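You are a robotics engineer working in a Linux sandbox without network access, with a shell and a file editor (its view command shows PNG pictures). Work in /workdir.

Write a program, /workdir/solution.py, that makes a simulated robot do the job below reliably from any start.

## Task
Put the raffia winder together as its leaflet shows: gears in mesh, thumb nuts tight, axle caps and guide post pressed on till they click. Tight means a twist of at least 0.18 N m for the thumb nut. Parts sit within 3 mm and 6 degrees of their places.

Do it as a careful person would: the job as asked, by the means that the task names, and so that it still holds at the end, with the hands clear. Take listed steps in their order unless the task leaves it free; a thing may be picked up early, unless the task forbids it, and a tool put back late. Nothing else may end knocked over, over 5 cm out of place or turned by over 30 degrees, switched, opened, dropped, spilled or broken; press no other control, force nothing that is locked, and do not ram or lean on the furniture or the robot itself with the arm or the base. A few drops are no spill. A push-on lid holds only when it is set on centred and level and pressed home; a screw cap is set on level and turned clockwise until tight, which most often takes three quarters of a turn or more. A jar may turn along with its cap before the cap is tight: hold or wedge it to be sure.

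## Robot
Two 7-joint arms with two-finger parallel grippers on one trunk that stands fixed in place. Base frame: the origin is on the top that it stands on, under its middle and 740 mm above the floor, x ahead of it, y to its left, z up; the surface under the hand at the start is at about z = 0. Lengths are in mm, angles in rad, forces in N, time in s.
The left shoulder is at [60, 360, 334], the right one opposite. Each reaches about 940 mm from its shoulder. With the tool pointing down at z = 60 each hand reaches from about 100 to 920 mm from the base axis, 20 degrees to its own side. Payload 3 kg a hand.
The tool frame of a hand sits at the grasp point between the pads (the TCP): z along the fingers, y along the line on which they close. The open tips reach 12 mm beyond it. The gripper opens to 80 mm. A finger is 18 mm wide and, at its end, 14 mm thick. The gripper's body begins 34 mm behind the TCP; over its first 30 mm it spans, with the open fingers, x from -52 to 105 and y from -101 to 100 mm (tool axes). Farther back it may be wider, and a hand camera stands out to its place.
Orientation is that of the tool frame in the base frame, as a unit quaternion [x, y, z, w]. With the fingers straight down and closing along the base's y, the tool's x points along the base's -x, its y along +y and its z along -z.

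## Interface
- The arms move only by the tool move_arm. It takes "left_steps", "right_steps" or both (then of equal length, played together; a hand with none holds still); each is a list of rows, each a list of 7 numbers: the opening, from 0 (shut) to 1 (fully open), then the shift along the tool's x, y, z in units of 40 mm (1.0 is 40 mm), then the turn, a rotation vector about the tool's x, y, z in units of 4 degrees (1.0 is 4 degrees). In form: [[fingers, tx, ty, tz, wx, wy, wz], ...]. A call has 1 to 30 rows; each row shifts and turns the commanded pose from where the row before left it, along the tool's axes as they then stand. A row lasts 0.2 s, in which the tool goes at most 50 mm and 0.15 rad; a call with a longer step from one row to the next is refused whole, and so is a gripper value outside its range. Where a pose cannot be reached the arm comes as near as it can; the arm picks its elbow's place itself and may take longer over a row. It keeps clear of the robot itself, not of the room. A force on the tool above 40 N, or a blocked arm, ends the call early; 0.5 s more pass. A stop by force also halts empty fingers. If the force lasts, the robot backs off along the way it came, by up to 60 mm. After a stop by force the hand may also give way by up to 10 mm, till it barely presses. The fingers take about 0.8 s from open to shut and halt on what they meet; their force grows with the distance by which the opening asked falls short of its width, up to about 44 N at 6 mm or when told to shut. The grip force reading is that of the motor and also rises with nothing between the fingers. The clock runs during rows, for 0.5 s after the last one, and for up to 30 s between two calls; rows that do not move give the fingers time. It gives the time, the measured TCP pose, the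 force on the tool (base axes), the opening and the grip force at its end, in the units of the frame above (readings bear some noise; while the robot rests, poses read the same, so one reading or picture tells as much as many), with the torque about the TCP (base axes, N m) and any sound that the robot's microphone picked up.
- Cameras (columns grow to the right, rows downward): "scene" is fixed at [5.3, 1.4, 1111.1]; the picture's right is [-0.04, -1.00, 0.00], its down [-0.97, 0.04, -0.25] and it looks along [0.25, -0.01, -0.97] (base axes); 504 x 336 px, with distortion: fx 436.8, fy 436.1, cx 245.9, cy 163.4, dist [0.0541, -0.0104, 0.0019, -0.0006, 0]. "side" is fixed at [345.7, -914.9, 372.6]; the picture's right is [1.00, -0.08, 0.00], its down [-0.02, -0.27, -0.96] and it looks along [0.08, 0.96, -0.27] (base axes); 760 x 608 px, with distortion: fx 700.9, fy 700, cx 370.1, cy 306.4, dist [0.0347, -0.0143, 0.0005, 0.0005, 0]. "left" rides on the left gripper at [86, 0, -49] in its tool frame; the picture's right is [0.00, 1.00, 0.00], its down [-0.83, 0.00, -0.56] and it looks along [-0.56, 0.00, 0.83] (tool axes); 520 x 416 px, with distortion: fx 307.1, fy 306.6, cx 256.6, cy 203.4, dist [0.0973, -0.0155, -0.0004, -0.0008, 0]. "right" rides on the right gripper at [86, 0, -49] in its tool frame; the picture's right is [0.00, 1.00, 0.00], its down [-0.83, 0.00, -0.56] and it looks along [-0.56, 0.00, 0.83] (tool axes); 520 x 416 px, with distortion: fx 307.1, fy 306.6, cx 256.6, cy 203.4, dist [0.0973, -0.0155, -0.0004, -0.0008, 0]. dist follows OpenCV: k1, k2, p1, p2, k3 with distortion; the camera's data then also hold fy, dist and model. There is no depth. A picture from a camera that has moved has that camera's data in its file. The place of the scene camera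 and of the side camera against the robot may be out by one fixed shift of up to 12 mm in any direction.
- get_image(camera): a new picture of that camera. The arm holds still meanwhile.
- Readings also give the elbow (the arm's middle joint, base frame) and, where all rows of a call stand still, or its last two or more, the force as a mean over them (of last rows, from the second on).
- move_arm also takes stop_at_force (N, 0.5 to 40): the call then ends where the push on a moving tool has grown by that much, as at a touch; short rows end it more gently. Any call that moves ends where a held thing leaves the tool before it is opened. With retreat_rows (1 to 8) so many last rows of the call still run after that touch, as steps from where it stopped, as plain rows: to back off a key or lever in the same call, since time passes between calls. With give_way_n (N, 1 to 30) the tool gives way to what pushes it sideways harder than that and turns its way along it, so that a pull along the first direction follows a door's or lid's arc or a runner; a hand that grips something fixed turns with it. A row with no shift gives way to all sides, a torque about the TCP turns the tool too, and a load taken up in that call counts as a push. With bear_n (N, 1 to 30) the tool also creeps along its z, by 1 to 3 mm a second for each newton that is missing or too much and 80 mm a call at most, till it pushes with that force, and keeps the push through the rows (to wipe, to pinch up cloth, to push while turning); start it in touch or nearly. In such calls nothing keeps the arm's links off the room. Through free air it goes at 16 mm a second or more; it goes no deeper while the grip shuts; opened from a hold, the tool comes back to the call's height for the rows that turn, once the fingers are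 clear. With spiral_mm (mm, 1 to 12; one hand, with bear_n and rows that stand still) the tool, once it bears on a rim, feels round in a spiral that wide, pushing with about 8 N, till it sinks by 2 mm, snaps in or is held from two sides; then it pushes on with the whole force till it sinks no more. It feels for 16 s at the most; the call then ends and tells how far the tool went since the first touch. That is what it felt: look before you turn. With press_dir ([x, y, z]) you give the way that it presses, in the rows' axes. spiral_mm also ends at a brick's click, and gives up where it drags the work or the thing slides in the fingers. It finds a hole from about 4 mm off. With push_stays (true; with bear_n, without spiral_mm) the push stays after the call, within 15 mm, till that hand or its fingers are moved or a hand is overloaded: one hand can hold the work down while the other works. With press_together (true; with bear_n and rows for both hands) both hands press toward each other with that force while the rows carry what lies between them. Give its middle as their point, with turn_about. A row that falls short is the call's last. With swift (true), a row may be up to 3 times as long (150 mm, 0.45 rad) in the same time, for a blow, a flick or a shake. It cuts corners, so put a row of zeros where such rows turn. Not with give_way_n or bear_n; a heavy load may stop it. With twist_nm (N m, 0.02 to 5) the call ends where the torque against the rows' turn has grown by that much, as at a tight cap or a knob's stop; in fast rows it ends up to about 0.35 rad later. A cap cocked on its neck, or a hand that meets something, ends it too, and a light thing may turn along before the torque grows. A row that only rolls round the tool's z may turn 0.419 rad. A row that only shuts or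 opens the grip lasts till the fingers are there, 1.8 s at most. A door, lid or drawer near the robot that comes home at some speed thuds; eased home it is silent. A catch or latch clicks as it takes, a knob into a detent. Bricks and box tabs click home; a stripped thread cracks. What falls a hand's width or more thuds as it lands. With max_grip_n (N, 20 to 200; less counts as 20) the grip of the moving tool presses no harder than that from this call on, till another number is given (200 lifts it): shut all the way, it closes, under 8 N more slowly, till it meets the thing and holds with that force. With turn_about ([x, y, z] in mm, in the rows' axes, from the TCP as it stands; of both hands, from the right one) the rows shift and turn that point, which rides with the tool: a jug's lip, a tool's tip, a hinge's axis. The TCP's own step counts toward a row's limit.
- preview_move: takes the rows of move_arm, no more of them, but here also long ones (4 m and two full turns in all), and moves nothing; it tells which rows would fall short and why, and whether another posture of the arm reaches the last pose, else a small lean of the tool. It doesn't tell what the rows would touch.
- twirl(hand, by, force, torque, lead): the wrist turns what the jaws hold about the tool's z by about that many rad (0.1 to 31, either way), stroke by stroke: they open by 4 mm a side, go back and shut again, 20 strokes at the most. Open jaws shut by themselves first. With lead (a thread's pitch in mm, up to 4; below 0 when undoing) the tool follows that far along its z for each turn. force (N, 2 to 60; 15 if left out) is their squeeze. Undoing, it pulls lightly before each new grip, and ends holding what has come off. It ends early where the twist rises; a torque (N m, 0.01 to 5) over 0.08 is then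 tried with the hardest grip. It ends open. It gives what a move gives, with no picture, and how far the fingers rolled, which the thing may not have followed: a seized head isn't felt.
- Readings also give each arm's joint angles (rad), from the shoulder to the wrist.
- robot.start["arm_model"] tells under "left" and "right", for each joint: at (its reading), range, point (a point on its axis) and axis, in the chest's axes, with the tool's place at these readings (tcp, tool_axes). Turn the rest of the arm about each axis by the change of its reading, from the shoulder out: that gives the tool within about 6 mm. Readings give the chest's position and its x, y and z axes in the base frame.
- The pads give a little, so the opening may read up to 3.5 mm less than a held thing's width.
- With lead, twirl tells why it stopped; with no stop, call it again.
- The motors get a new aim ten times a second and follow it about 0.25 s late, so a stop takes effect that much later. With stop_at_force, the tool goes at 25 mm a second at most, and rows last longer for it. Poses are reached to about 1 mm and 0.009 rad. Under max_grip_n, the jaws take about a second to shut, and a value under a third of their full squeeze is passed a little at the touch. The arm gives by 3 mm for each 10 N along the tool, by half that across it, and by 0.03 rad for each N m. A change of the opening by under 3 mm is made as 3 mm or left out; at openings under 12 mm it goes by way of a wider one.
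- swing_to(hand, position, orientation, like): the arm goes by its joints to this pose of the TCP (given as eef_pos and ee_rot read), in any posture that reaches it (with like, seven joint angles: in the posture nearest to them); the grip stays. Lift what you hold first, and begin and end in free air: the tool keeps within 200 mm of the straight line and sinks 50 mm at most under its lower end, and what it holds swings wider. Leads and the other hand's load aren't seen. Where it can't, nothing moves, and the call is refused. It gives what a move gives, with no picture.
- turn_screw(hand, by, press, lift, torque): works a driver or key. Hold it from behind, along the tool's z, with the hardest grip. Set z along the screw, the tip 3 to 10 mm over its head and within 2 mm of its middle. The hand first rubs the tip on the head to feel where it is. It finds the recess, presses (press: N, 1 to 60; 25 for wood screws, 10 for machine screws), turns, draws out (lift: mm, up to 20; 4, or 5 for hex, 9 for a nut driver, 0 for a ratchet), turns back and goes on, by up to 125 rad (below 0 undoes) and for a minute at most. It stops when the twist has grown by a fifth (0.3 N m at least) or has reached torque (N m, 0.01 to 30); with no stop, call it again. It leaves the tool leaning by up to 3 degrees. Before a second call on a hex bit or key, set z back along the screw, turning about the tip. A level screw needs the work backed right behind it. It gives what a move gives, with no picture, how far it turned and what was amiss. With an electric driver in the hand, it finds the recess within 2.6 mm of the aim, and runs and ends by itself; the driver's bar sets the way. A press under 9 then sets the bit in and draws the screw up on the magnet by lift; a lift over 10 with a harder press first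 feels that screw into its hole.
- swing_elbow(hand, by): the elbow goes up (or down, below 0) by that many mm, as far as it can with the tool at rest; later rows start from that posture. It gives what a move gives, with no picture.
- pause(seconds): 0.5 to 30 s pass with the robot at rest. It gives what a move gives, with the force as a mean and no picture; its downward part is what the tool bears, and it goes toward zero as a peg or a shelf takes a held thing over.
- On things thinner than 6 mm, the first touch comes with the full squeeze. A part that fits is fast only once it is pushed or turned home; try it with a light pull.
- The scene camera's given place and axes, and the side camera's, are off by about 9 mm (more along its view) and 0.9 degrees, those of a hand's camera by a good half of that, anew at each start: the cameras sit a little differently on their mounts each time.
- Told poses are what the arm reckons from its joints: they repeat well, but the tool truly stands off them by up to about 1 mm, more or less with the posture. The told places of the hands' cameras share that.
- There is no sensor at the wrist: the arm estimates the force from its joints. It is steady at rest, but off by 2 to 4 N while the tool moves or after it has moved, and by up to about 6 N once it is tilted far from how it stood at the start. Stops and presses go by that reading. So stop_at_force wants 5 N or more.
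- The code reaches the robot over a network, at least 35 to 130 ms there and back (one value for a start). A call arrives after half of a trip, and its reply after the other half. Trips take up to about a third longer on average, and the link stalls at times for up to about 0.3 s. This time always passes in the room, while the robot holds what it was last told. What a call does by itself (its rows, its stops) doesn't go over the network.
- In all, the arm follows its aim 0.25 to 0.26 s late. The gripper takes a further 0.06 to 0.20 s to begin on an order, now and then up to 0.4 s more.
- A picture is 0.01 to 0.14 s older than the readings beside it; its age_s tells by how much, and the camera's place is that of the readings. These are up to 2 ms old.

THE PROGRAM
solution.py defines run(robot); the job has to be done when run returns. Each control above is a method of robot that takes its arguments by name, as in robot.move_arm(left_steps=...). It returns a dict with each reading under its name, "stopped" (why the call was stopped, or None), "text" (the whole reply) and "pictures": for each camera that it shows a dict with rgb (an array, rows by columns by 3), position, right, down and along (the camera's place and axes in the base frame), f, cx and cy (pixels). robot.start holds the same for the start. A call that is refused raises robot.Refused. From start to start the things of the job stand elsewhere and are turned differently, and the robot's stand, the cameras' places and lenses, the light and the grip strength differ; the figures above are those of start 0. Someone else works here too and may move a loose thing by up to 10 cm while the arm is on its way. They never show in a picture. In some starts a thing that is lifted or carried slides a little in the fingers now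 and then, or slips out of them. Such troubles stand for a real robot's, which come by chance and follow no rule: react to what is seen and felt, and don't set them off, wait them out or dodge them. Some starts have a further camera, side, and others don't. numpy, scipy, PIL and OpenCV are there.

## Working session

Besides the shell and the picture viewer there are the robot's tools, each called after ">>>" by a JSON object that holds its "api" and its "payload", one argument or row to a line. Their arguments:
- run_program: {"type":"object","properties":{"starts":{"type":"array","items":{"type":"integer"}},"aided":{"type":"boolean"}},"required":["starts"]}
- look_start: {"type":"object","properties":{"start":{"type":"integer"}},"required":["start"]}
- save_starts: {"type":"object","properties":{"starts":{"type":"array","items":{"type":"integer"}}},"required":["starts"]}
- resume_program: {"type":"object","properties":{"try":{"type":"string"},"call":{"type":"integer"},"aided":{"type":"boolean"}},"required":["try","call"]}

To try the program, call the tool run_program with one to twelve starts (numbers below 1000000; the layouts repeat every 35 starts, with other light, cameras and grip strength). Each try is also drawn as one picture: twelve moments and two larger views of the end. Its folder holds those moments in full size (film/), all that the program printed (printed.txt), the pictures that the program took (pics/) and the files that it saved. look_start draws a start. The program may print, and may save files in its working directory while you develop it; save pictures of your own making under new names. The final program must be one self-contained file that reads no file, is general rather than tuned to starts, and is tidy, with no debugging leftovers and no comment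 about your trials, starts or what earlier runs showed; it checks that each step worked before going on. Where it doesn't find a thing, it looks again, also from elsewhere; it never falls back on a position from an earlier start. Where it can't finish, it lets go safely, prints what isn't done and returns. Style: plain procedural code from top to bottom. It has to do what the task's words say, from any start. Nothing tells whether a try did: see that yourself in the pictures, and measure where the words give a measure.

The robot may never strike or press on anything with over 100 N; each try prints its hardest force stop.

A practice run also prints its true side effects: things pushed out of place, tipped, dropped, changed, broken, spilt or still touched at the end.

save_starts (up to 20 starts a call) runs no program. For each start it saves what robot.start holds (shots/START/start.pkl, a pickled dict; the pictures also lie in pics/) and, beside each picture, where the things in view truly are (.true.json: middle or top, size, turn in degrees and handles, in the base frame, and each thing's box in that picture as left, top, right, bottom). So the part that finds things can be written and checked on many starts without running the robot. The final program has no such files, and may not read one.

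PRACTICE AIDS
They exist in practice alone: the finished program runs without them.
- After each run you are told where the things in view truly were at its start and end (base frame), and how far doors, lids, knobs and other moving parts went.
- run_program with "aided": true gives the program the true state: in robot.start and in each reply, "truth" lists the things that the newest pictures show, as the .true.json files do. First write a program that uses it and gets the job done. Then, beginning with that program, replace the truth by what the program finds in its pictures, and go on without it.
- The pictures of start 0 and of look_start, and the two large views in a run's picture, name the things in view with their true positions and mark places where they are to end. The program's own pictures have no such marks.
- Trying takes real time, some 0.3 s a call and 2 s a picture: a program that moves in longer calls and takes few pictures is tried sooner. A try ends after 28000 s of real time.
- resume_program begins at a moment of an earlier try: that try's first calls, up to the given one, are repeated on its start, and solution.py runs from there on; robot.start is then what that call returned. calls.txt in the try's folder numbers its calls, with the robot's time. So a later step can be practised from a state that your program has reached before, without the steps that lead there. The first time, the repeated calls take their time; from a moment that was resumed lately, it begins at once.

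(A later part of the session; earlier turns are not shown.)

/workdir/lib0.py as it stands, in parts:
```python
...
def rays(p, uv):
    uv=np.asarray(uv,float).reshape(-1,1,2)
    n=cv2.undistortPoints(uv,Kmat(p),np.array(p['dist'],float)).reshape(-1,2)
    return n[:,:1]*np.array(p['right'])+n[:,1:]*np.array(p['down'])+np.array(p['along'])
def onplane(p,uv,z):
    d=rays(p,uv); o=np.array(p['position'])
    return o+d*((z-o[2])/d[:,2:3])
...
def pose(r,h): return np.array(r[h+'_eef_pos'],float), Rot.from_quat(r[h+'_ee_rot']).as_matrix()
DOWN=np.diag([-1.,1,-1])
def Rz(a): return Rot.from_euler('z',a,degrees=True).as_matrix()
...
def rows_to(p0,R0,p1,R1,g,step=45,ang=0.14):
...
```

```bash
cd /workdir; cut -c1-170 runs/005_start0/printed.txt | head -30; cat > mont.py <<'EOF'
import cv2,numpy as np
def mont(ims,fn,cols=3,scale=1.0,labels=None):
    out=[]
    for i,im in enumerate(ims):
        im=np.ascontiguousarray(im)
        if scale!=1: im=cv2.resize(im,None,fx=scale,fy=scale,interpolation=cv2.INTER_CUBIC if scale>1 else cv2.INTER_AREA)
        else: im=im.copy()
        if labels: cv2.putText(im,str(labels[i]),(4,16),0,0.5,(255,0,255),1,cv2.LINE_AA)
        out.append(im)
    H=max(o.shape[0] for o in out);W=max(o.shape[1] for o in out)
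    out=[np.pad(o,((0,H-o.shape[0]),(0,W-o.shape[1]),(0,0))) for o in out]
    while len(out)%cols: out.append(out[0]*0)
    g=np.vstack([np.hstack(out[i:i+cols]) for i in range(0,len(out),cols)])
    cv2.imwrite(fn,g[:,:,::-1])
EOF
python3 -c "
from lib0 import *; from mont import *
L=pickle.load(open('runs/005_start0/log.pkl','rb'))
print([(i,l['name']) for i,l in enumerate(L)])
S=[l for l in L if l['name'] not in ('base','guard','baseside')]
mont([l['pic']['rgb'][::-1,::-1] for l in S[:12]],'v/a.png',3,1,[l['name'] for l in S])
S=[l for l in L if l['name'] in ('base','guard','baseside','cap')]
mont([l['pic']['rgb'][::-1,::-1] for l in S],'v/b.png',3,1,[l['name'] for l in S])
"
```

```text
goal [450 166 300] [ 0.1  0.2 -0.7] [ 0.11  0.11 -0.23] None [0.298, -0.3, 0.157, 2.482, 0.059, 0.958, 0.419] [2.0, -0.4, 0.9]
goal [513. 344. 130.] [ 1.2 -0.5  0.8] [-0.23 -0.11  0.23] None [0.099, 0.105, -0.061, 2.555, 0.007, 0.48, 0.03] [0.8, -0.8, 2.5]
goal [513. 344.  71.] [ 0.4 -0.6  0.3] [ 0.   -0.11  0.11] None [0.089, 0.274, -0.045, 2.543, 0.042, 0.323, 0.005] [0.8, 0.9, 2.6]
goal [513.4 343.4 130. ] [-0.7  0.  -0.5] [ 0.11 -0.   -0.  ] None [0.098, 0.105, -0.059, 2.56, 0.016, 0.475, 0.023] [-0.1, -0.2, 0.0]
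goal [494. 255. 130.] [ 0.4 -0.3  0.4] [-0.11 -0.11  0.11] None [0.213, 0.087, 0.024, 2.58, -0.009, 0.471, 0.244] [1.3, 1.1, -1.1]
goal [494. 255.  98.] [-0.1 -0.1 -0.7] [ 0.    0.23 -0.46] None [0.213, 0.183, 0.023, 2.574, -0.009, 0.387, 0.251] [2.1, -0.6, 0.7]
goal [493.9 254.9 130. ] [0.5 0.2 0.7] [ 0.   -0.11  0.  ] None [0.209, 0.089, 0.026, 2.578, -0.003, 0.478, 0.246] [1.2, -0.2, 0.0]
goal [382. 362. 130.] [-0.4  0.1 -0.5] [0.23 0.11 0.23] None [0.075, -0.22, -0.098, 2.971, -0.049, 0.391, 0.021] [2.6, -0.3, 0.9]
goal [382. 362.  28.] [ 1.4  0.5 -0.3] [0.11 0.11 0.11] None [0.024, 0.25, 0.014, 2.901, 0.173, -0.009, -0.138] [1.2, -0.2, 0.7]
goal [383.4 362.5 130. ] [-1.3  0.4  0.6] [ 0.11 -0.11  0.11] None [0.136, -0.225, -0.175, 2.971, -0.094, 0.394, 0.051] [1.4, -1.5, -1.5]
goal [228.5  141.35 130.  ] [ 0.5  -2.15 -1.8 ] [-0.55  0.19 -0.1 ] None [-0.091, -1.019, 1.428, 2.986, 1.326, 1.04, -0.955] [0.6, -0.6, -0.5]
goal [228.5  141.35  35.  ] [ 0.3   0.45 -0.6 ] [ 0.06  0.1  -0.25] None [-0.436, -0.949, 1.922, 2.889, 1.73, 0.885, -1.169] [2.0, -0.9, 0.4]
goal [228.8 141.8 130. ] [-0.2  0.1  0.4] [ 0.2  -0.11  0.  ] None [-0.079, -0.993, 1.395, 2.997, 1.307, 1.026, -0.955] [0.4, -0.1, -0.8]
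goal [268.75  53.25 130.  ] [ 0.95  0.65 -0.4 ] [-0.21  0.09  0.18] None [-0.398, -0.969, 1.569, 2.704, 1.279, 1.031, -0.665] [-0.1, 1.2, 0.4]
goal [268.75  53.25  32.  ] [-0.75 -0.35  0.4 ] [ 0.06 -0.15 -0.23] None [-0.749, -0.801, 2.032, 2.63, 1.477, 0.703, -0.787] [2.1, -0.2, 3.2]
goal [268.   52.9 130. ] [ 0.3 -0.4  0.5] [ 0.11 -0.04 -0.11] None [-0.38, -0.726, 1.55, 2.724, 1.133, 0.826, -0.581] [0.4, -0.6, -0.8]
goal [127.   199.68 130.  ] [ 62.6  -65.38   0.1 ] [  0.16  -0.04 -32.92] None [0.073, -1.351, 1.494, 3.032, 1.47, 1.365, -1.335] [1.9, -1.0, 0.8]
goal [127.   199.68  68.  ] [ 61.9  -64.78  60.2 ] [  0.26   0.02 -32.43] None [0.066, -1.592, 1.571, 3.032, 1.573, 1.595, -1.353] [0.4, 0.4, 0.6]
goal [ 75.   202.68 130.  ] [113.   -67.58  -2.2 ] [  0.36   0.07 -31.94] None [0.07, -1.604, 1.573, 3.033, 1.576, 1.607, -1.36] [0.1, 0.4, 0.2]
goal [ 75.   202.68  66.  ] [112.1  -67.58  61.9 ] [  0.39   0.49 -31.46] None [0.072, -1.604, 1.573, 3.03, 1.567, 1.609, -1.363] [1.2, 0.2, 0.0]
goal [179. 456. 130.] [   8.1 -320.1   -2. ] [ -0.88   0.38 177.48] None [0.073, -1.602, 1.573, 3.033, 1.567, 1.607, -1.346] [0.7, -1.4, 0.6]
goal [179. 456.  68.] [   9.  -318.9   60.1] [ -1.     0.5  176.59] None [0.066, -1.611, 1.574, 3.032, 1.569, 1.62, -1.335] [0.2, -0.6, 0.5]
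goal [248.  137.1 228.1] [ 0.5  1.  -0.2] [-0.16 -0.17 -0.08] None [-0.232, -1.428, 1.152, 2.876, 1.122, 1.543, -1.499] [-0.2, -0.3, -0.1]
goal [400 300 160] [-0.4 -0.1 -1.3] [0.   0.34 0.11] None [-1.051, -1.033, 1.414, 2.78, 1.222, 1.129, -0.656] [1.1, -1.2, 0.0]
goal [400 220 125] [ 0.  -0.7  0. ] [-0.23 -0.23 -0.34] None [-0.974, -0.976, 1.583, 2.71, 1.304, 1.028, -0.461] [1.4, 0.7, 2.2]
goal [400 150 125] [-0.8 -0.2 -0.3] [-0.23 -0.11  0.23] None [-0.915, -0.991, 1.627, 2.616, 1.293, 1.047, -0.3] [1.8, 0.9, 0.5]
goal [400  80 125] [0.3 0.3 1.1] [0.34 0.46 0.23] None [-0.918, -0.942, 1.688, 2.489, 1.237, 1.026, -0.134] [-0.9, 1.1, 0.4]
goal [400  10 125] [-0.4 -0.2 -0.6] [-0.23 -0.11  0.23] None [-0.942, -0.956, 1.765, 2.339, 1.201, 1.03, 0.023] [0.3, -0.9, 1.2]
goal [400 -60 125] [1.2 0.  0.3] [ 0.    0.   -0.46] None [-1.019, -0.942, 1.855, 2.164, 1.136, 1.028, 0.182] [0.7, 0.3, 1.7]
goal [480 -20 125] [ 0.2  0.4 -0.2] [0.11 0.11 0.34] None [-1.244, -0.962, 1.89, 2.075, 1.122, 1.047, 0.04] [-1.8, -0.3, 0.9]
[(0, 'reel'), (1, 'post'), (2, 'bush'), (3, 'flange'), (4, 'nut'), (5, 'pillar'), (6, 'core'), (7, 'spool'), (8, 'base'), (9, 'base'), (10, 'base'), (11, 'base'), (12, 'base'), (13, 'guard'), (14, 'guard'), (15, 'guard'), (16, 'large'), (17, 'mid'), (18, 'small'), (19, 'wheel'), (20, 'cap'), (21, 'baseside'), (22, 'baseside'), (23, 'baseside')]
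```

View /workdir/v/a.png

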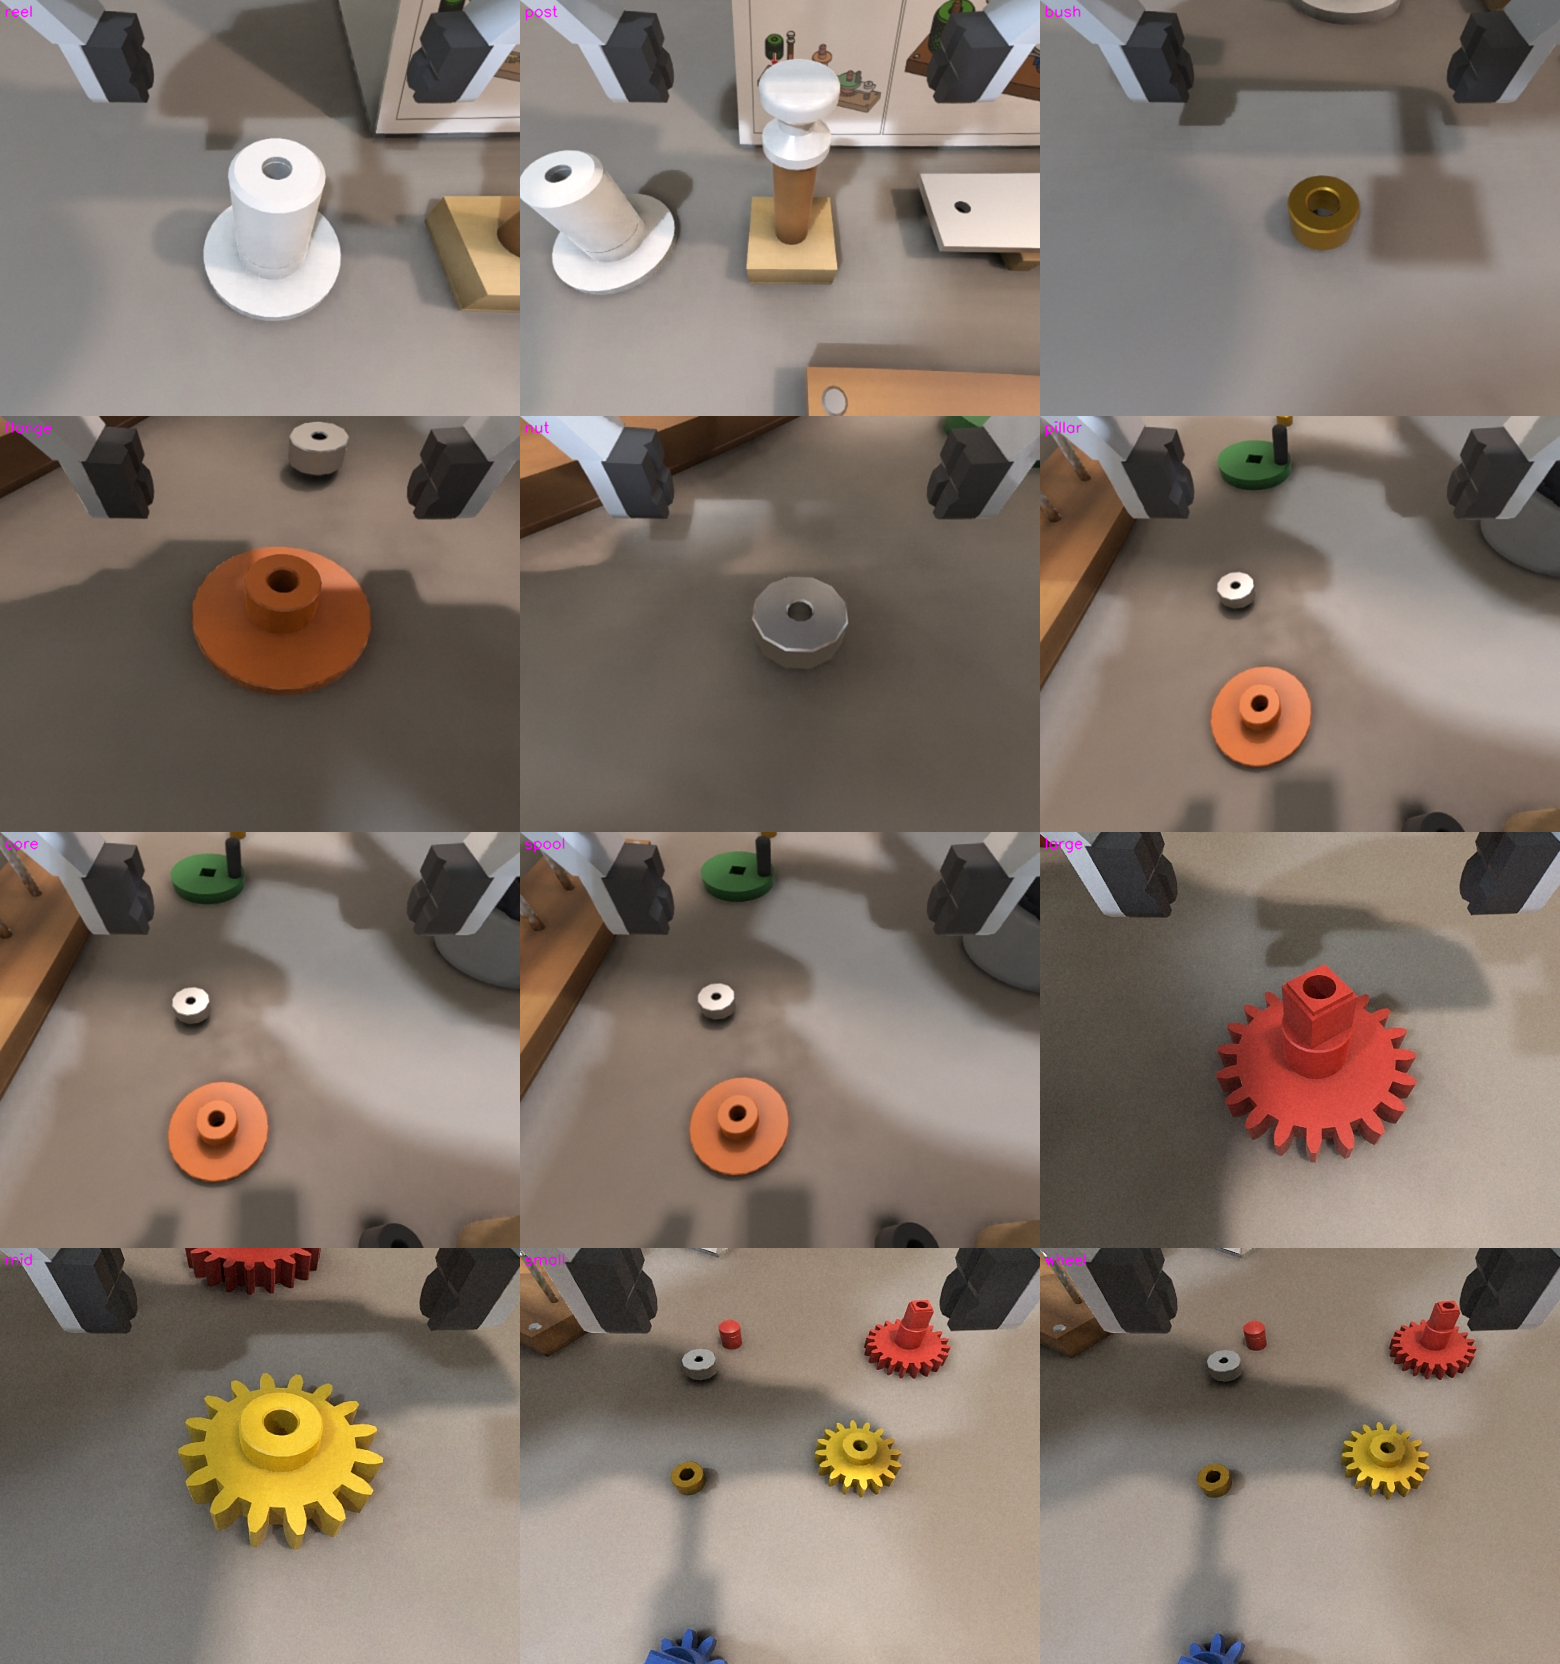

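View /workdir/v/b.png

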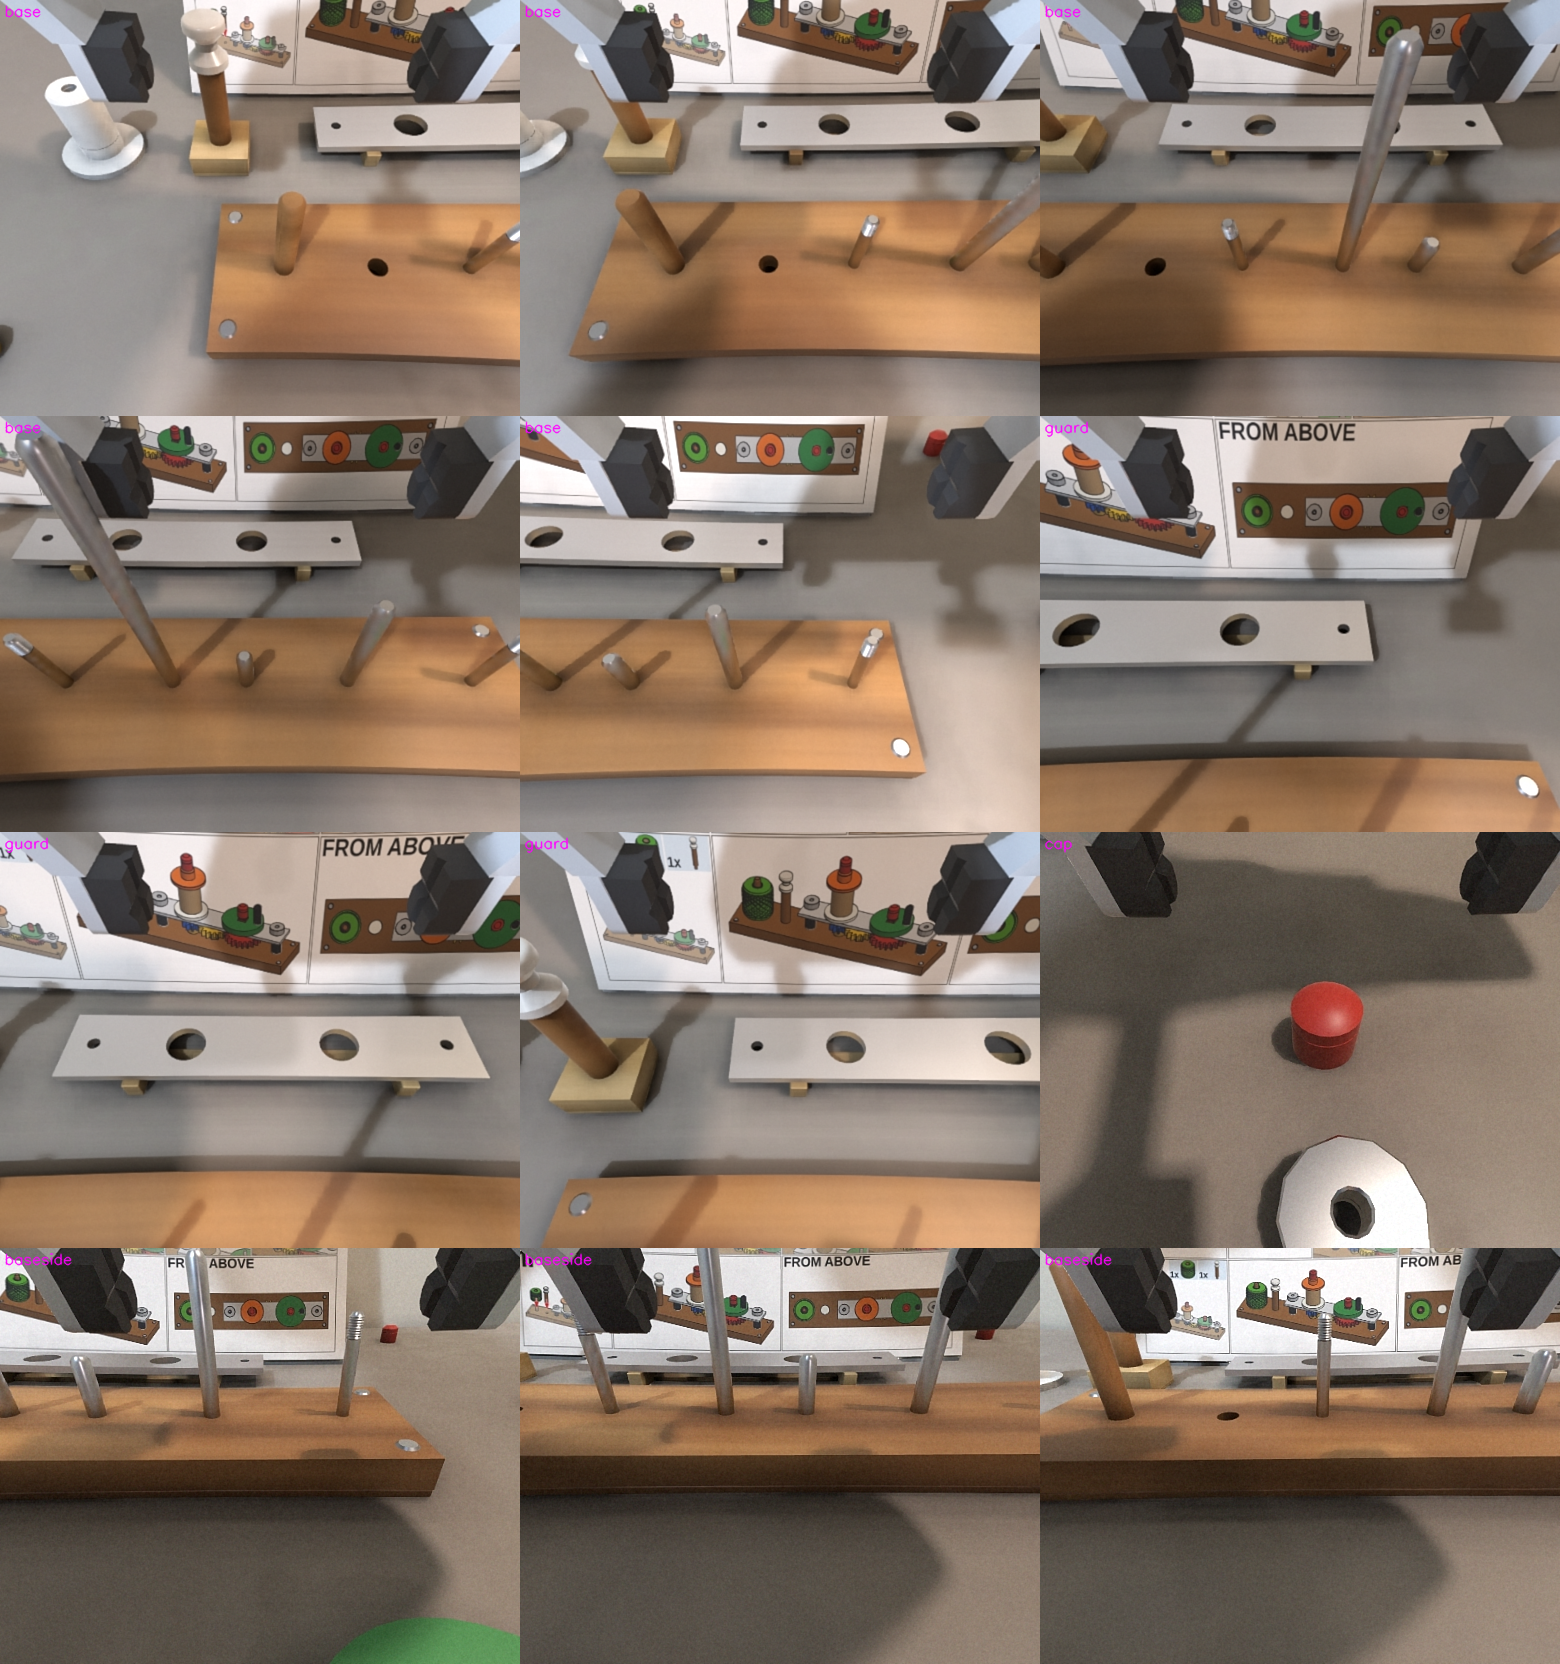

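```bash
cd /workdir; cat > kin.py <<'EOF'
from lib0 import *
def skew(a): return np.array([[0,-a[2],a[1]],[a[2],0,-a[0]],[-a[1],a[0],0.]])
def rot(v): return cv2.Rodrigues(np.asarray(v,float))[0]
def rotvec(R): return Rot.from_matrix(R).as_rotvec()
def arm(start,h):
    m=start['arm_model'][h]; c=np.array(start['chest position'])
    ax=np.array(m['axis']); ax/=np.linalg.norm(ax,axis=1)[:,None]
    return dict(at=np.array(m['at']),lim=np.array(m['range']),pt=np.array(m['point'])+c,ax=ax,tcp=np.array(m['tcp'])+c,R=Rot.from_matrix(np.array(m['tool_axes']).T).as_matrix())
def fk(A,q):
    R=np.eye(3);t=np.zeros(3);P=[];X=[]
    for i in range(7):
        p=R@A['pt'][i]+t;a=R@A['ax'][i];P.append(p);X.append(a)
        Q=rot(a*(q[i]-A['at'][i]));R=Q@R;t=Q@(t-p)+p
    return R@A['tcp']+t,R@A['R'],np.array(P),np.array(X)
def ik(A,p,R,q,it=60,m=0.03):
    q=np.array(q,float)
    for _ in range(it):
        p0,R0,P,X=fk(A,q)
        e=np.r_[(p-p0)/300,rotvec(R@R0.T)]
        J=np.vstack([np.cross(X,p0-P).T/300,X.T,np.eye(7)[2]*0.05])
        e=np.r_[e,-q[2]*0.05]
        d=np.linalg.solve(J.T@J+1e-4*np.eye(7),J.T@e)
        d*=min(1,0.4/np.abs(d).max())
        q=np.clip(q+d,A['lim'][:,0]+m,A['lim'][:,1]-m)
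        if np.abs(d).max()<1e-4: break
    p0,R0,P,X=fk(A,q)
    return q,np.linalg.norm(p-p0)+300*np.linalg.norm(rotvec(R@R0.T))
EOF
python3 -c "
from kin import *
s=pickle.load(open('shots/0/start.pkl','rb'))
L=pickle.load(open('runs/005_start0/log.pkl','rb'))
for l in L[::2]:
    h=l['hand'];A=arm(s,h);p,R,P,X=fk(A,l['r'][h+'_joint angles']);p1,R1=pose(l['r'],h)
    print(p-p1,np.degrees(rotvec(R.T@R1)), R1.T@(l['pic']['position']-p1), R1.T@l['pic']['along'])
A=arm(s,'right')
for z in (10,100,170,250):
  print('z',z)
  for r in (260,280,300,320,340,360,400,600,700,750,800):
    o=[]
    for yaw in (-180,-135,-90,-45,0,45,90,135):
        q0=np.array([0,0,0,2.3,0,0.8,0.]);
        best=min((ik(A,np.array([60+r,-360,z]),Rz(yaw)@DOWN,q0+np.eye(7)[6]*k) for k in (-2.5,0,1.5)),key=lambda x:x[1])
        o.append('%5.0f'%best[1])
    print(r,*o,best[0])
"

```

```text
[ 0.25 -0.08  0.19] [-0.08 -0.01  0.08] [ 85.5   -0.37 -49.07] [-0.56  0.    0.83]
[ 0.43 -0.16  0.22] [-0.    0.07 -0.02] [ 85.6    0.13 -49.23] [-0.56  0.    0.83]
[-0.28  0.04  0.14] [-0.04 -0.11 -0.03] [ 85.57   0.   -49.32] [-0.56  0.    0.83]
[0.12 0.5  0.01] [ 0.03 -0.03 -0.06] [ 86.01   0.37 -49.25] [-0.56  0.    0.83]
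[ 0.37 -0.91  0.07] [-0.09 -0.06 -0.15] [ 85.41  -0.09 -49.54] [-0.56 -0.    0.83]
[0.39 0.6  0.06] [0.08 0.05 0.16] [ 85.5    0.06 -49.42] [-0.56  0.    0.83]
[0.27 0.18 0.16] [-0.03 -0.03 -0.02] [ 85.4    0.38 -49.4 ] [-0.56 -0.    0.83]
[0.49 0.21 0.09] [0.04 0.08 0.01] [ 85.7   -0.42 -49.07] [-0.56  0.    0.83]
[-0.1  -0.02 -0.13] [ 0.   -0.02  0.06] [ 86.1   0.  -47.6] [-0.56  0.    0.83]
[ 0.06 -0.44  0.3 ] [-0.06  0.01 -0.06] [ 86.17   0.   -48.28] [-0.56  0.    0.83]
[-0.68 -0.56 -0.39] [ 0.04 -0.13 -0.03] [ 86.8   -0.17 -48.4 ] [-0.56  0.    0.83]
[-0.6   0.21 -0.13] [ 0.02 -0.07  0.02] [ 86.18  -0.11 -48.35] [-0.56  0.    0.83]
z 10
260    41   113    41    41    41    41    41    41 [-0.    0.31 -0.    3.01 -0.   -0.22 -2.36]
280     0    86     0     0     0     0     0     0 [-0.    0.31 -0.    3.   -0.   -0.17 -2.36]
300     0    81     0     0     0     0     0     0 [-0.    0.32 -0.    2.95 -0.   -0.12 -2.36]
320     0    67     0     0     0     0     0     0 [-0.    0.33 -0.    2.89 -0.   -0.08 -2.36]
340     0    15     0     0     0     0     0     0 [-0.    0.34  0.    2.84 -0.   -0.04 -2.36]
360     0     9     0     0     0     0     0     0 [ 0.01  0.36 -0.    2.78  0.03  0.   -2.38]
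400     0    61     0     0     0     0     0     0 [ 0.    0.4  -0.    2.66  0.    0.08 -2.36]
600     0    89     0     0     0     0     0     0 [-0.    0.7  -0.    1.98  0.    0.46 -2.36]
700     0    91     0     0     0     0     0     0 [-0.    0.92 -0.    1.52  0.    0.7  -2.36]
750     0    92     0     0     0     0     0     0 [-0.    1.09  0.    1.2   0.    0.85 -2.36]
800     2    95     2     3     2     2     2     2 [-0.    1.51  0.    0.42  0.    1.22 -2.36]
z 100
260   152   227   152   152   152   152   152   152 [-0.   -0.31 -0.    3.01  0.    0.28 -2.36]
280    85   167    85    85    85    85    85    85 [-0.   -0.21 -0.    3.01  0.    0.25 -2.36]
300    25   113    25    25    25    25    25    25 [-0.   -0.14 -0.    3.01  0.    0.25 -2.36]
320     0    92     0     0     0     0     0     0 [-0.   -0.09 -0.    2.97  0.    0.26 -2.36]
340     0    92     0     0     0     0     0     0 [-0.   -0.05 -0.    2.91  0.    0.28 -2.36]
360     0    93     0     0     0     0     0     0 [-0.   -0.    0.    2.85  0.    0.3  -2.36]
400     0    92     0     0     0     0     0     0 [-0.    0.08 -0.    2.73  0.    0.34 -2.36]
600     0    92     0     0     0     0     0     0 [-0.    0.5  -0.    2.03  0.    0.62 -2.36]
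700     0    92     0     0     0     0     0     0 [-0.    0.75 -0.    1.58  0.    0.82 -2.36]
750     0    92     0     0     0     0     0     0 [-0.    0.91 -0.    1.27  0.    0.96 -2.36]
800     0    92     0     0     0     0     0     0 [-0.    1.2  -0.    0.75  0.    1.19 -2.36]
z 170
260   135   200   135   135   135   135   135   135 [-0.   -0.69 -0.    3.01  0.    0.67 -2.36]
280    74   150    74    74    74    74    74    74 [-0.   -0.56 -0.    3.01  0.    0.61 -2.36]
300    17   105    17    17    17    17    17    17 [-0.   -0.46 -0.    3.01  0.    0.58 -2.36]
320     0    92     0     0     0     0     0     0 [-0.   -0.39 -0.    2.97  0.    0.56 -2.36]
340     0    92     0     0     0     0     0     0 [-0.   -0.32 -0.    2.91  0.    0.55 -2.36]
360     0    92     0     0     0     0     0     0 [-0.   -0.25  0.    2.84  0.    0.55 -2.36]
400     0    93     0     0     0     0     0     0 [-0.   -0.14  0.    2.72  0.    0.56 -2.36]
600     0    92     0     0     0     0     0     0 [-0.    0.36 -0.    2.03  0.    0.75 -2.36]
700     0    92     0     0     0     0     0     0 [-0.    0.64 -0.    1.57  0.    0.93 -2.36]
750     0    92     0     0     0     0     0     0 [-0.    0.81 -0.    1.27  0.    1.06 -2.36]
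800     0    92     0     0     0     0     0     0 [-0.    1.11 -0.    0.73  0.    1.3  -2.36]
z 250
260    30   113    30    30    30    30    30    30 [-0.   -0.9  -0.    3.01  0.    1.   -2.36]
280     0    91     0     0     0     0     0     0 [-0.   -0.8   0.    2.99  0.    0.95 -2.36]
300     0    91     0     0     0     0     0     0 [-0.   -0.7   0.    2.94  0.    0.91 -2.36]
320     0    91     0     0     0     0     0     0 [-0.   -0.62  0.    2.88  0.    0.88 -2.36]
340     0    92     0     0     0     0     0     0 [-0.   -0.54  0.    2.83  0.    0.85 -2.36]
360     0    92     0     0     0     0     0     0 [-0.   -0.47 -0.    2.77  0.    0.84 -2.36]
400     0    92     0     0     0     0     0     0 [-0.   -0.33 -0.    2.66  0.    0.82 -2.36]
600     0    93     0     0     0     0     0     0 [-0.    0.24  0.    1.97  0.    0.93 -2.36]
700     0    92     0     0     0     0     0     0 [-0.    0.54 -0.    1.51  0.    1.09 -2.36]
750     0    92     0     0     0     0     0     0 [-0.    0.73 -0.    1.19  0.    1.22 -2.36]
800     4    96     3     4     3     3     3     3 [-0.    1.13  0.    0.5   0.    1.52 -2.36]
```

```bash
cd /workdir; python3 -c "
from kin import *
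L=pickle.load(open('runs/005_start0/log.pkl','rb'))
O={'wb':[(8,284,268),(9,152,266)],'wt':[(8,291,198),(9,111,197)],'hole':[(8,377,267),(9,248,264),(10,115,267)],
's1b':[(8,470,268),(9,334,264),(10,203,266),(11,67,267)],'s1t':[(9,353,219),(10,188,223),(11,8,222)],
'tb':[(9,438,265),(10,303,266),(11,173,265),(12,33,269)],'tt':[(10,366,37),(11,30,27)],
'sb':[(10,376,266),(11,246,266),(12,110,268)],'st':[(10,392,242),(11,244,240),(12,90,243)],
'mb':[(10,481,267),(11,348,264),(12,215,267)],'mt':[(11,386,190),(12,194,194)],'s2b':[(11,472,265),(12,334,268)],'screw':[(8,228,329),(9,77,331)],'corner':[(8,206,352),(9,49,355)],
'g1':[(8,336,126),(9,242,125),(10,146,124),(11,47,122),(14,93,212),(15,237,214)],'g2':[(8,410,125),(9,314,125),(10,220,125),(14,186,213),(15,326,216)],
'g3':[(9,442,122),(11,251,124),(12,158,124),(13,199,214),(14,339,213)],'g4':[(10,430,124),(11,336,124),(12,243,126),(13,303,213),(14,446,212)]}
for k,v in O.items():
    A=np.zeros((3,3));b=np.zeros(3)
    for i,x,y in v:
        p=L[i]['pic'];d=rays(p,[[519-x,415-y]])[0];d/=np.linalg.norm(d);M=np.eye(3)-np.outer(d,d);A+=M;b+=M@p['position']
    print(k,np.linalg.solve(A,b))
for i,x,y in [(8,221,205),(8,206,352),(8,235,217),(12,370,206),(12,403,356),(12,381,331),(12,355,218),(11,481,215)]:
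    print(onplane(L[i]['pic'],[[519-x,415-y]],18))
"

```

```text
wb [381.76 208.02  24.06]
wt [386.2  208.11  78.55]
hole [384.15 158.44  20.52]
s1b [384.01 112.24  21.12]
s1t [384.12 112.18  64.78]
tb [383.86  58.38  20.95]
tt [384.36  58.39 139.87]
sb [383.05  19.57  22.45]
st [384.8   19.34  46.75]
mb [384.32 -34.56  21.07]
mt [384.95 -34.54  84.08]
s2b [384.94 -98.36  19.85]
screw [351.39 235.31  22.77]
corner [342.24 244.77  20.67]
g1 [498.17 165.53  19.74]
g2 [498.49 111.58  18.85]
g3 [498.96  18.93  19.17]
g4 [500.15 -44.34  18.06]
[[426.39 245.53  18.  ]]
[[342.64 245.22  18.  ]]
[[417.42 236.28  18.  ]]
[[ 427.14 -125.93   18.  ]]
[[ 343.43 -124.05   18.  ]]
[[ 353.79 -116.71   18.  ]]
[[ 418.18 -115.42   18.  ]]
[[ 417.73 -116.61   18.  ]]
```

```bash
cd /workdir; cat lib0.py > solution.py; cat >> solution.py <<'EOF'

def run(robot):
    r=robot.start
    st={'r':r}; log=[]
    h='right'
    def go(h,p,R,g=1.0):
        p0,R0=pose(st['r'],h)
        rows=rows_to(p0,R0,np.array(p,float),R,g)
        for i in range(0,len(rows),30):
            st['r']=robot.move_arm(**{h+'_steps':rows[i:i+30]})
    def show(tag,pic=False):
        r=st['r'];p,R=pose(r,h)
        s=''
        if pic:
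            q=robot.get_image(camera=h)['pictures'][h]; s=str(q['position'])+' '+str(np.round(q['along']*1000,1))
        print('%-12s'%tag,r['t'],p,r[h+'_ee_rot'],r[h+'_force'],r[h+'_grip_width'],r[h+'_grasp_force'],s)
    def step(d,g=1.0,n=1,extra=0,**k):
        st['r']=robot.move_arm(right_steps=[[g,d[0]/40/n,d[1]/40/n,d[2]/40/n,0,0,0]]*n+[[g,0,0,0,0,0,0]]*extra,**k)
    show('start',True)
    go(h,[450,-300,150],DOWN); show('go',True)
    for i in range(3):
        st['r']=robot.pause(seconds=0.5); show('pause',i==2)
    for i in range(3):
        step([0,0,0]); show('zero',i==2)
    for i in range(6):
        step([0.3,0,0]); show('x-0.3',i%2)
    for i in range(6):
        step([-0.3,0,0]); show('x+0.3',i%2)
    for i in range(4):
        step([0,0.5,0]); show('y+0.5')
    for i in range(4):
        step([0,-0.5,0]); show('y-0.5')
    for i in range(3):
        step([0,0,40]); show('z-40')
        step([0,0,-40]); show('z+40')
    for i in range(2):
        step([0,0,40],n=5,extra=2); show('z-40 slow')
        step([0,0,-40],n=5,extra=2); show('z+40 slow')
    for i in range(2):
        step([0,40,0]); show('y+40')
        step([0,-40,0]); show('y-40')
    go(h,[440,-300,30],DOWN); show('go')
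    step([0,0,30],n=10,g=1.0,stop_at_force=6); show('touch'); print(st['r']['text'])
    st['r']=robot.pause(seconds=0.5); show('pause')
    step([0,0,-10]); show('up10')
    step([0,0,0],g=0); show('shut',True)
    step([0,0,30],n=10,g=0.0,stop_at_force=6); show('touch'); print(st['r']['stopped'])
    step([0,0,-30],g=0); show('up30')
    for g in (0.1,0.25,0.5,0.75,1.0):
        step([0,0,0],g=g); show('open %.2f'%g,True)
    print(robot.preview_move(right_steps=[[1,5,0,0,0,0,0]]))
    print(robot.preview_move(right_steps=[[1,-2,0,0,0,0,0]]))
EOF
```

```text
(no output)
```

>>> {"api": "run_program", "payload": {
  "starts": [0]
}}

```text
start 0: the program ran to its end; ended at 58 s after 71 calls; force stops 0; side effects: none; picture: runs/006_start0/film.png
truly, at the start (base frame, mm): brass bush middle [229.0, -190.0, 5.0], turned 81.0 degrees; brass bush middle [347.0, 362.0, 5.0], turned 159.0 degrees; brass bush middle [308.0, -293.0, 5.0], turned -148.0 degrees; large gear middle [498.0, -368.0, 20.0], turned -146.0 degrees; small gear middle [231.0, -357.0, 20.0], turned -77.0 degrees; middle gear middle [374.0, -377.0, 9.0], turned 19.0 degrees; pillar middle [137.0, 217.0, 14.0], turned -54.0 degrees; pillar middle [178.0, 302.0, 14.0], turned -158.0 degrees; gear guard middle [500.0, 65.0, 15.0], turned -90.0 degrees; hand wheel middle [252.0, -92.0, 20.0], turned 174.0 degrees; reel middle [488.0, 344.0, 27.0], turned 20.0 degrees; card core middle [85.0, 220.0, 24.0], turned -173.0 degrees; top flange middle [216.0, 163.0, 9.0], turned -141.0 degrees; small raffia spool middle [179.0, 431.0, 25.0], turned -76.0 degrees; thumb nut middle [244.0, 78.0, 7.0], turned -33.0 degrees; thumb nut middle [393.0, -236.0, 7.0], turned 96.0 degrees
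truly, at the end (base frame, mm): brass bush middle [229.0, -190.0, 5.0], turned 81.0 degrees; brass bush middle [347.0, 362.0, 5.0], turned 159.0 degrees; brass bush middle [308.0, -293.0, 5.0], turned -148.0 degrees; large gear middle [498.0, -368.0, 20.0], turned -146.0 degrees; small gear middle [231.0, -357.0, 20.0], turned -77.0 degrees; middle gear middle [374.0, -377.0, 9.0], turned 19.0 degrees; pillar middle [137.0, 217.0, 14.0], turned -54.0 degrees; pillar middle [178.0, 302.0, 14.0], turned -158.0 degrees; gear guard middle [500.0, 65.0, 15.0], turned -90.0 degrees; hand wheel middle [252.0, -92.0, 20.0], turned 174.0 degrees; reel middle [488.0, 344.0, 27.0], turned 20.0 degrees; card core middle [85.0, 220.0, 24.0], turned -173.0 degrees; top flange middle [216.0, 163.0, 9.0], turned -141.0 degrees; small raffia spool middle [179.0, 431.0, 25.0], turned -76.0 degrees; thumb nut middle [244.0, 78.0, 7.0], turned -33.0 degrees; thumb nut middle [393.0, -236.0, 7.0], turned 96.0 degrees
0.37, -0.16, 0.09]
right_grip_width: 80.1
right_grasp_force: 0.0
right_joint angles: [0.061, 0.375, 0.038, 2.705, -0.232, 0.065, 0.332]
right_elbow: [251.9, -345.0, 598.0]
right joints allow a turn about the tool's z of: [2.793, -4.712]
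chest position: [0.1, 0.1, 334.0]
chest axes: [[1.0, 0.0, 0.0], [0.0, 1.0, 0.0], [0.0, 0.0, 1.0]]
stopped in row 8 (right hand): the force on the tool changed by as much as was asked; the commanded pose now lies on the row's line, as far along as the tool got
pause        45.8 [ 439.7 -300.6   12.3] [0.0, 1.0, 0.0, 0.0] [-0.4, -1.9, -0.8] 80.1 0.1 
up10         46.7 [ 439.5 -300.7   22.1] [0.001, 1.0, -0.004, 0.0] [-0.3, -0.7, -2.1] 80.1 0.1 
shut         48.4 [ 439.5 -300.5   21.8] [0.0, 1.0, -0.004, 0.0] [-0.3, -0.4, -1.8] 0.0 33.7 [ 353.4 -299.6   69.9] [ 562.9   -6.1 -826.5]
touch        50.1 [ 439.5 -300.5   12.6] [0.0, 1.0, -0.004, 0.0] [-0.6, -0.5, -0.2] 0.0 33.6 
stopped in row 5 (right hand): the force on the tool changed by as much as was asked; the commanded pose now lies on the row's line, as far along as the tool got
up30         50.9 [ 439.5 -300.2   42.2] [0.0, 1.0, -0.004, 0.001] [0.0, -0.7, -0.6] 0.0 34.1 
open 0.10    52.4 [ 439.4 -300.1   42.4] [0.001, 1.0, -0.004, 0.001] [0.1, -0.4, -0.6] 8.0 0.1 [ 353.1 -299.4   90.1] [ 563.5   -6.4 -826.1]
open 0.25    53.6 [ 439.4 -300.1   42.4] [0.001, 1.0, -0.004, 0.001] [0.1, -0.5, -0.5] 20.1 0.0 [ 353.1 -299.4   90.1] [ 563.6   -6.4 -826.1]
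open 0.50    54.8 [ 439.4 -300.1   42.4] [0.001, 1.0, -0.004, 0.001] [0.0, -0.5, -0.5] 40.0 0.0 [ 353.1 -299.4   90.1] [ 563.6   -6.4 -826.1]
open 0.75    55.9 [ 439.4 -300.1   42.4] [0.001, 1.0, -0.004, 0.001] [0.0, -0.4, -0.4] 60.0 0.0 [ 353.1 -299.4   90.1] [ 563.6   -6.4 -826.1]
open 1.00    57.2 [ 439.4 -300.1   42.4] [0.001, 1.0, -0.004, 0.001] [-0.1, -0.5, -0.4] 80.1 0.0 [ 353.1 -299.4   90.1] [ 563.6   -6.4 -826.1]
{'stopped': None, 'text': "right hand would fall short: row 1 (row 1: the arm would meet the robot's body; short by 21.0 mm and 0.0 rad; no clear posture reaches the last pose from here; it does with the tool turned by [0.0, 0.262, 0.0] rad about the base axes)", 'right hand would fall short': "row 1 (row 1: the arm would meet the robot's body; short by 21.0 mm and 0.0 rad; no clear posture reaches the last pose from here; it does with the tool turned by [0.0, 0.262, 0.0] rad about the base axes)", 'pictures': {}}
{'stopped': None, 'text': 'every row is in reach', 'every row is in reach': '', 'pictures': {}}
```

```bash
cd /workdir; cat runs/006_start0/printed.txt | head -60 | cut -c1-200
```

```text
start        0.0 [ 480.7 -432.   361.9] [0.0, 1.0, 0.001, 0.0] [0.0, 0.0, 0.0] 80.1 0.1 [ 394.7 -432.3  410.2] [ 562.7    1.6 -826.7]
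go           1.9 [ 449.7 -299.9  150.1] [0.001, 1.0, -0.001, -0.001] [-0.5, -0.4, 0.3] 80.1 0.2 [ 363.7 -299.8  198.1] [ 561.7    0.6 -827.3]
pause        3.1 [ 450.  -300.2  150.5] [0.0, 1.0, 0.0, 0.0] [-0.6, -0.4, 0.2] 80.1 0.1 
pause        4.2 [ 449.9 -300.2  150.5] [0.0, 1.0, 0.0, 0.0] [-0.5, -0.4, 0.3] 80.1 0.1 
pause        5.3 [ 449.9 -300.2  150.5] [0.0, 1.0, 0.0, 0.0] [-0.5, -0.4, 0.3] 80.1 0.1 [ 363.9 -300.1  198.3] [ 562.1    1.6 -827.1]
zero         6.3 [ 449.9 -300.2  150.5] [0.0, 1.0, 0.0, 0.0] [-0.6, -0.4, 0.3] 80.1 0.1 
zero         7.1 [ 449.9 -300.2  150.5] [0.0, 1.0, 0.0, 0.0] [-0.6, -0.4, 0.3] 80.1 0.2 
zero         7.9 [ 449.9 -300.2  150.5] [0.0, 1.0, 0.0, 0.0] [-0.6, -0.4, 0.3] 80.1 0.0 [ 363.9 -300.1  198.3] [ 562.1    1.6 -827.1]
x-0.3        8.8 [ 449.9 -300.2  150.5] [0.0, 1.0, 0.0, 0.0] [-0.6, -0.4, 0.3] 80.1 0.1 
x-0.3        9.6 [ 449.9 -300.2  150.5] [0.0, 1.0, 0.0, 0.0] [-0.7, -0.4, 0.2] 80.1 0.0 [ 363.9 -300.1  198.3] [ 562.1    1.7 -827.1]
x-0.3        10.6 [ 449.  -300.2  150.2] [0.0, 1.0, 0.0, 0.0] [-0.2, -0.9, 0.0] 80.1 0.1 
x-0.3        11.4 [ 449.1 -300.2  150.3] [0.0, 1.0, 0.0, 0.0] [-0.3, -0.9, 0.0] 80.1 0.1 [ 362.7 -300.   198.6] [ 562.2    1.3 -827. ]
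x-0.3        12.3 [ 449.  -300.2  150.2] [0.0, 1.0, 0.0, 0.0] [-0.2, -0.8, 0.0] 80.1 0.1 
x-0.3        13.1 [ 448.2 -300.1  150.2] [0.0, 1.0, 0.0, 0.0] [0.2, -0.5, -0.2] 80.1 0.1 [ 362.1 -300.2  198.4] [ 562.2    1.4 -827. ]
x+0.3        14.1 [ 448.3 -300.2  150.1] [0.0, 1.0, 0.0, 0.0] [-0.1, -0.5, -0.3] 80.1 0.0 
x+0.3        14.9 [ 448.3 -300.2  150.1] [0.0, 1.0, 0.0, 0.0] [-0.1, -0.6, -0.2] 80.1 0.1 [ 362.1 -300.2  198.4] [ 562.1    1.3 -827.1]
x+0.3        15.8 [ 449.5 -300.3  150.1] [0.0, 1.0, 0.0, 0.0] [-0.2, -1.7, -0.1] 80.1 0.0 
x+0.3        16.6 [ 449.5 -300.2  150.2] [0.0, 1.0, 0.0, 0.0] [-0.3, -1.6, -0.1] 80.1 0.1 [ 363.1 -300.   198.2] [ 562.2    1.1 -827. ]
x+0.3        17.6 [ 449.5 -300.2  150.1] [0.0, 1.0, 0.0, 0.0] [-0.2, -1.7, 0.0] 80.1 0.1 
x+0.3        18.4 [ 450.2 -300.2  150. ] [0.0, 1.0, 0.0, 0.0] [-1.1, -1.0, 0.1] 80.1 0.1 [ 364.3 -300.2  198.3] [ 562.2    1.1 -826.9]
y+0.5        19.3 [ 450.1 -300.2  150. ] [0.0, 1.0, 0.0, 0.0] [-1.2, -1.0, 0.1] 80.1 0.1 
y+0.5        20.1 [ 450.4 -299.   150. ] [0.0, 1.0, 0.0, 0.0] [-1.4, -1.0, -0.2] 80.1 0.2 
y+0.5        20.9 [ 450.3 -299.1  150. ] [0.0, 1.0, 0.0, 0.0] [-1.4, -1.0, -0.1] 80.1 0.1 
y+0.5        21.8 [ 450.4 -298.1  150.1] [0.0, 1.0, 0.0, 0.0] [-1.8, -1.5, -0.6] 80.1 0.1 
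y-0.5        22.6 [ 450.4 -298.2  150. ] [0.0, 1.0, 0.0, 0.0] [-1.9, -1.4, -0.6] 80.1 0.1 
y-0.5        23.4 [ 450.3 -299.2  150.1] [0.0, 1.0, 0.0, 0.0] [-2.0, -0.9, -1.0] 80.1 0.1 
y-0.5        24.2 [ 450.3 -299.1  150.1] [0.0, 1.0, 0.0, 0.0] [-2.0, -0.8, -1.1] 80.1 0.1 
y-0.5        25.0 [ 450.5 -300.4  149.9] [0.0, 1.0, 0.0, 0.0] [-2.2, -0.7, -0.4] 80.1 0.0 
z-40         25.8 [ 450.1 -300.2  109.5] [0.001, 1.0, 0.0, -0.001] [1.6, -0.6, -0.5] 80.1 0.0 
z+40         26.6 [ 450.2 -300.2  150.2] [0.0, 1.0, 0.0, 0.001] [0.1, -0.8, 0.2] 80.1 0.1 
z-40         27.5 [ 450.2 -300.4  110.2] [0.0, 1.0, 0.0, -0.001] [-0.6, -1.5, 0.2] 80.1 0.0 
z+40         28.3 [ 450.  -300.5  150.1] [0.0, 1.0, 0.0, 0.0] [-0.8, -1.2, 0.9] 80.1 0.0 
z-40         29.1 [ 450.3 -300.   110.3] [0.0, 1.0, 0.0, -0.001] [-0.2, -0.8, 0.4] 80.1 0.1 
z+40         29.9 [ 449.3 -300.1  149.6] [0.0, 1.0, 0.0, 0.0] [-0.2, -1.5, -1.3] 80.1 0.0 
z-40 slow    31.9 [ 449.8 -299.9  109.9] [0.0, 1.0, 0.0, 0.0] [0.6, -0.5, 0.0] 80.1 0.1 
z+40 slow    33.9 [ 450.2 -300.   149.7] [0.0, 1.0, 0.0, 0.0] [-0.6, -1.6, -1.0] 80.1 0.1 
z-40 slow    36.0 [ 450.1 -300.4  109.9] [0.0, 1.0, 0.0, 0.0] [-0.7, -1.2, 0.6] 80.1 0.0 
z+40 slow    38.0 [ 449.6 -300.8  149.8] [0.0, 1.0, 0.0, 0.0] [-1.3, -1.8, -0.9] 80.1 0.1 
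y+40         38.8 [ 449.6 -260.2  149.9] [0.001, 1.0, -0.001, 0.0] [-0.5, -1.6, -1.6] 80.1 0.1 
y-40         39.6 [ 449.8 -300.3  149.7] [0.0, 1.0, 0.002, 0.0] [0.9, 1.1, -0.9] 80.1 0.1 
y+40         40.4 [ 450.1 -259.9  149.9] [0.001, 1.0, -0.002, 0.0] [0.0, -3.3, 0.0] 80.1 0.2 
y-40         41.2 [ 450.2 -300.6  149.8] [0.0, 1.0, 0.002, 0.0] [-0.4, 0.2, -0.8] 80.1 0.0 
go           42.5 [ 439.1 -300.2   30.1] [0.0, 1.0, 0.0, -0.001] [-0.8, 0.1, 0.1] 80.1 0.1 
touch        44.7 [ 439.7 -300.6   12.3] [0.0, 1.0, 0.0, -0.001] [-0.9, -2.0, -0.1] 80.1 0.0 
t: 44.7
left_eef_pos: [657.6, 165.9, 361.2]
left_ee_rot: [-0.001, 1.0, 0.0, -0.002]
left_force: [0.9, 1.1, -0.1]
left_moment: [-0.18, 0.18, 0.07]
left_grip_width: 80.1
left_grasp_force: 0.1
left_joint angles: [0.234, 0.229, 0.087, 1.693, -0.019, 1.222, 0.328]
left_elbow: [206.0, 318.0, 623.1]
right_eef_pos: [439.7, -300.6, 12.3]
right_ee_rot: [0.0, 1.0, 0.0, -0.001]
right_force: [-0.9, -2.0, -0.1]
right_moment: [0.37, -0.16, 0.09]
right_grip_width: 80.1
right_grasp_force: 0.0
right_joint angles: [0.061, 0.375, 0.038, 2.705, -0.232, 0.065, 0.332]
```

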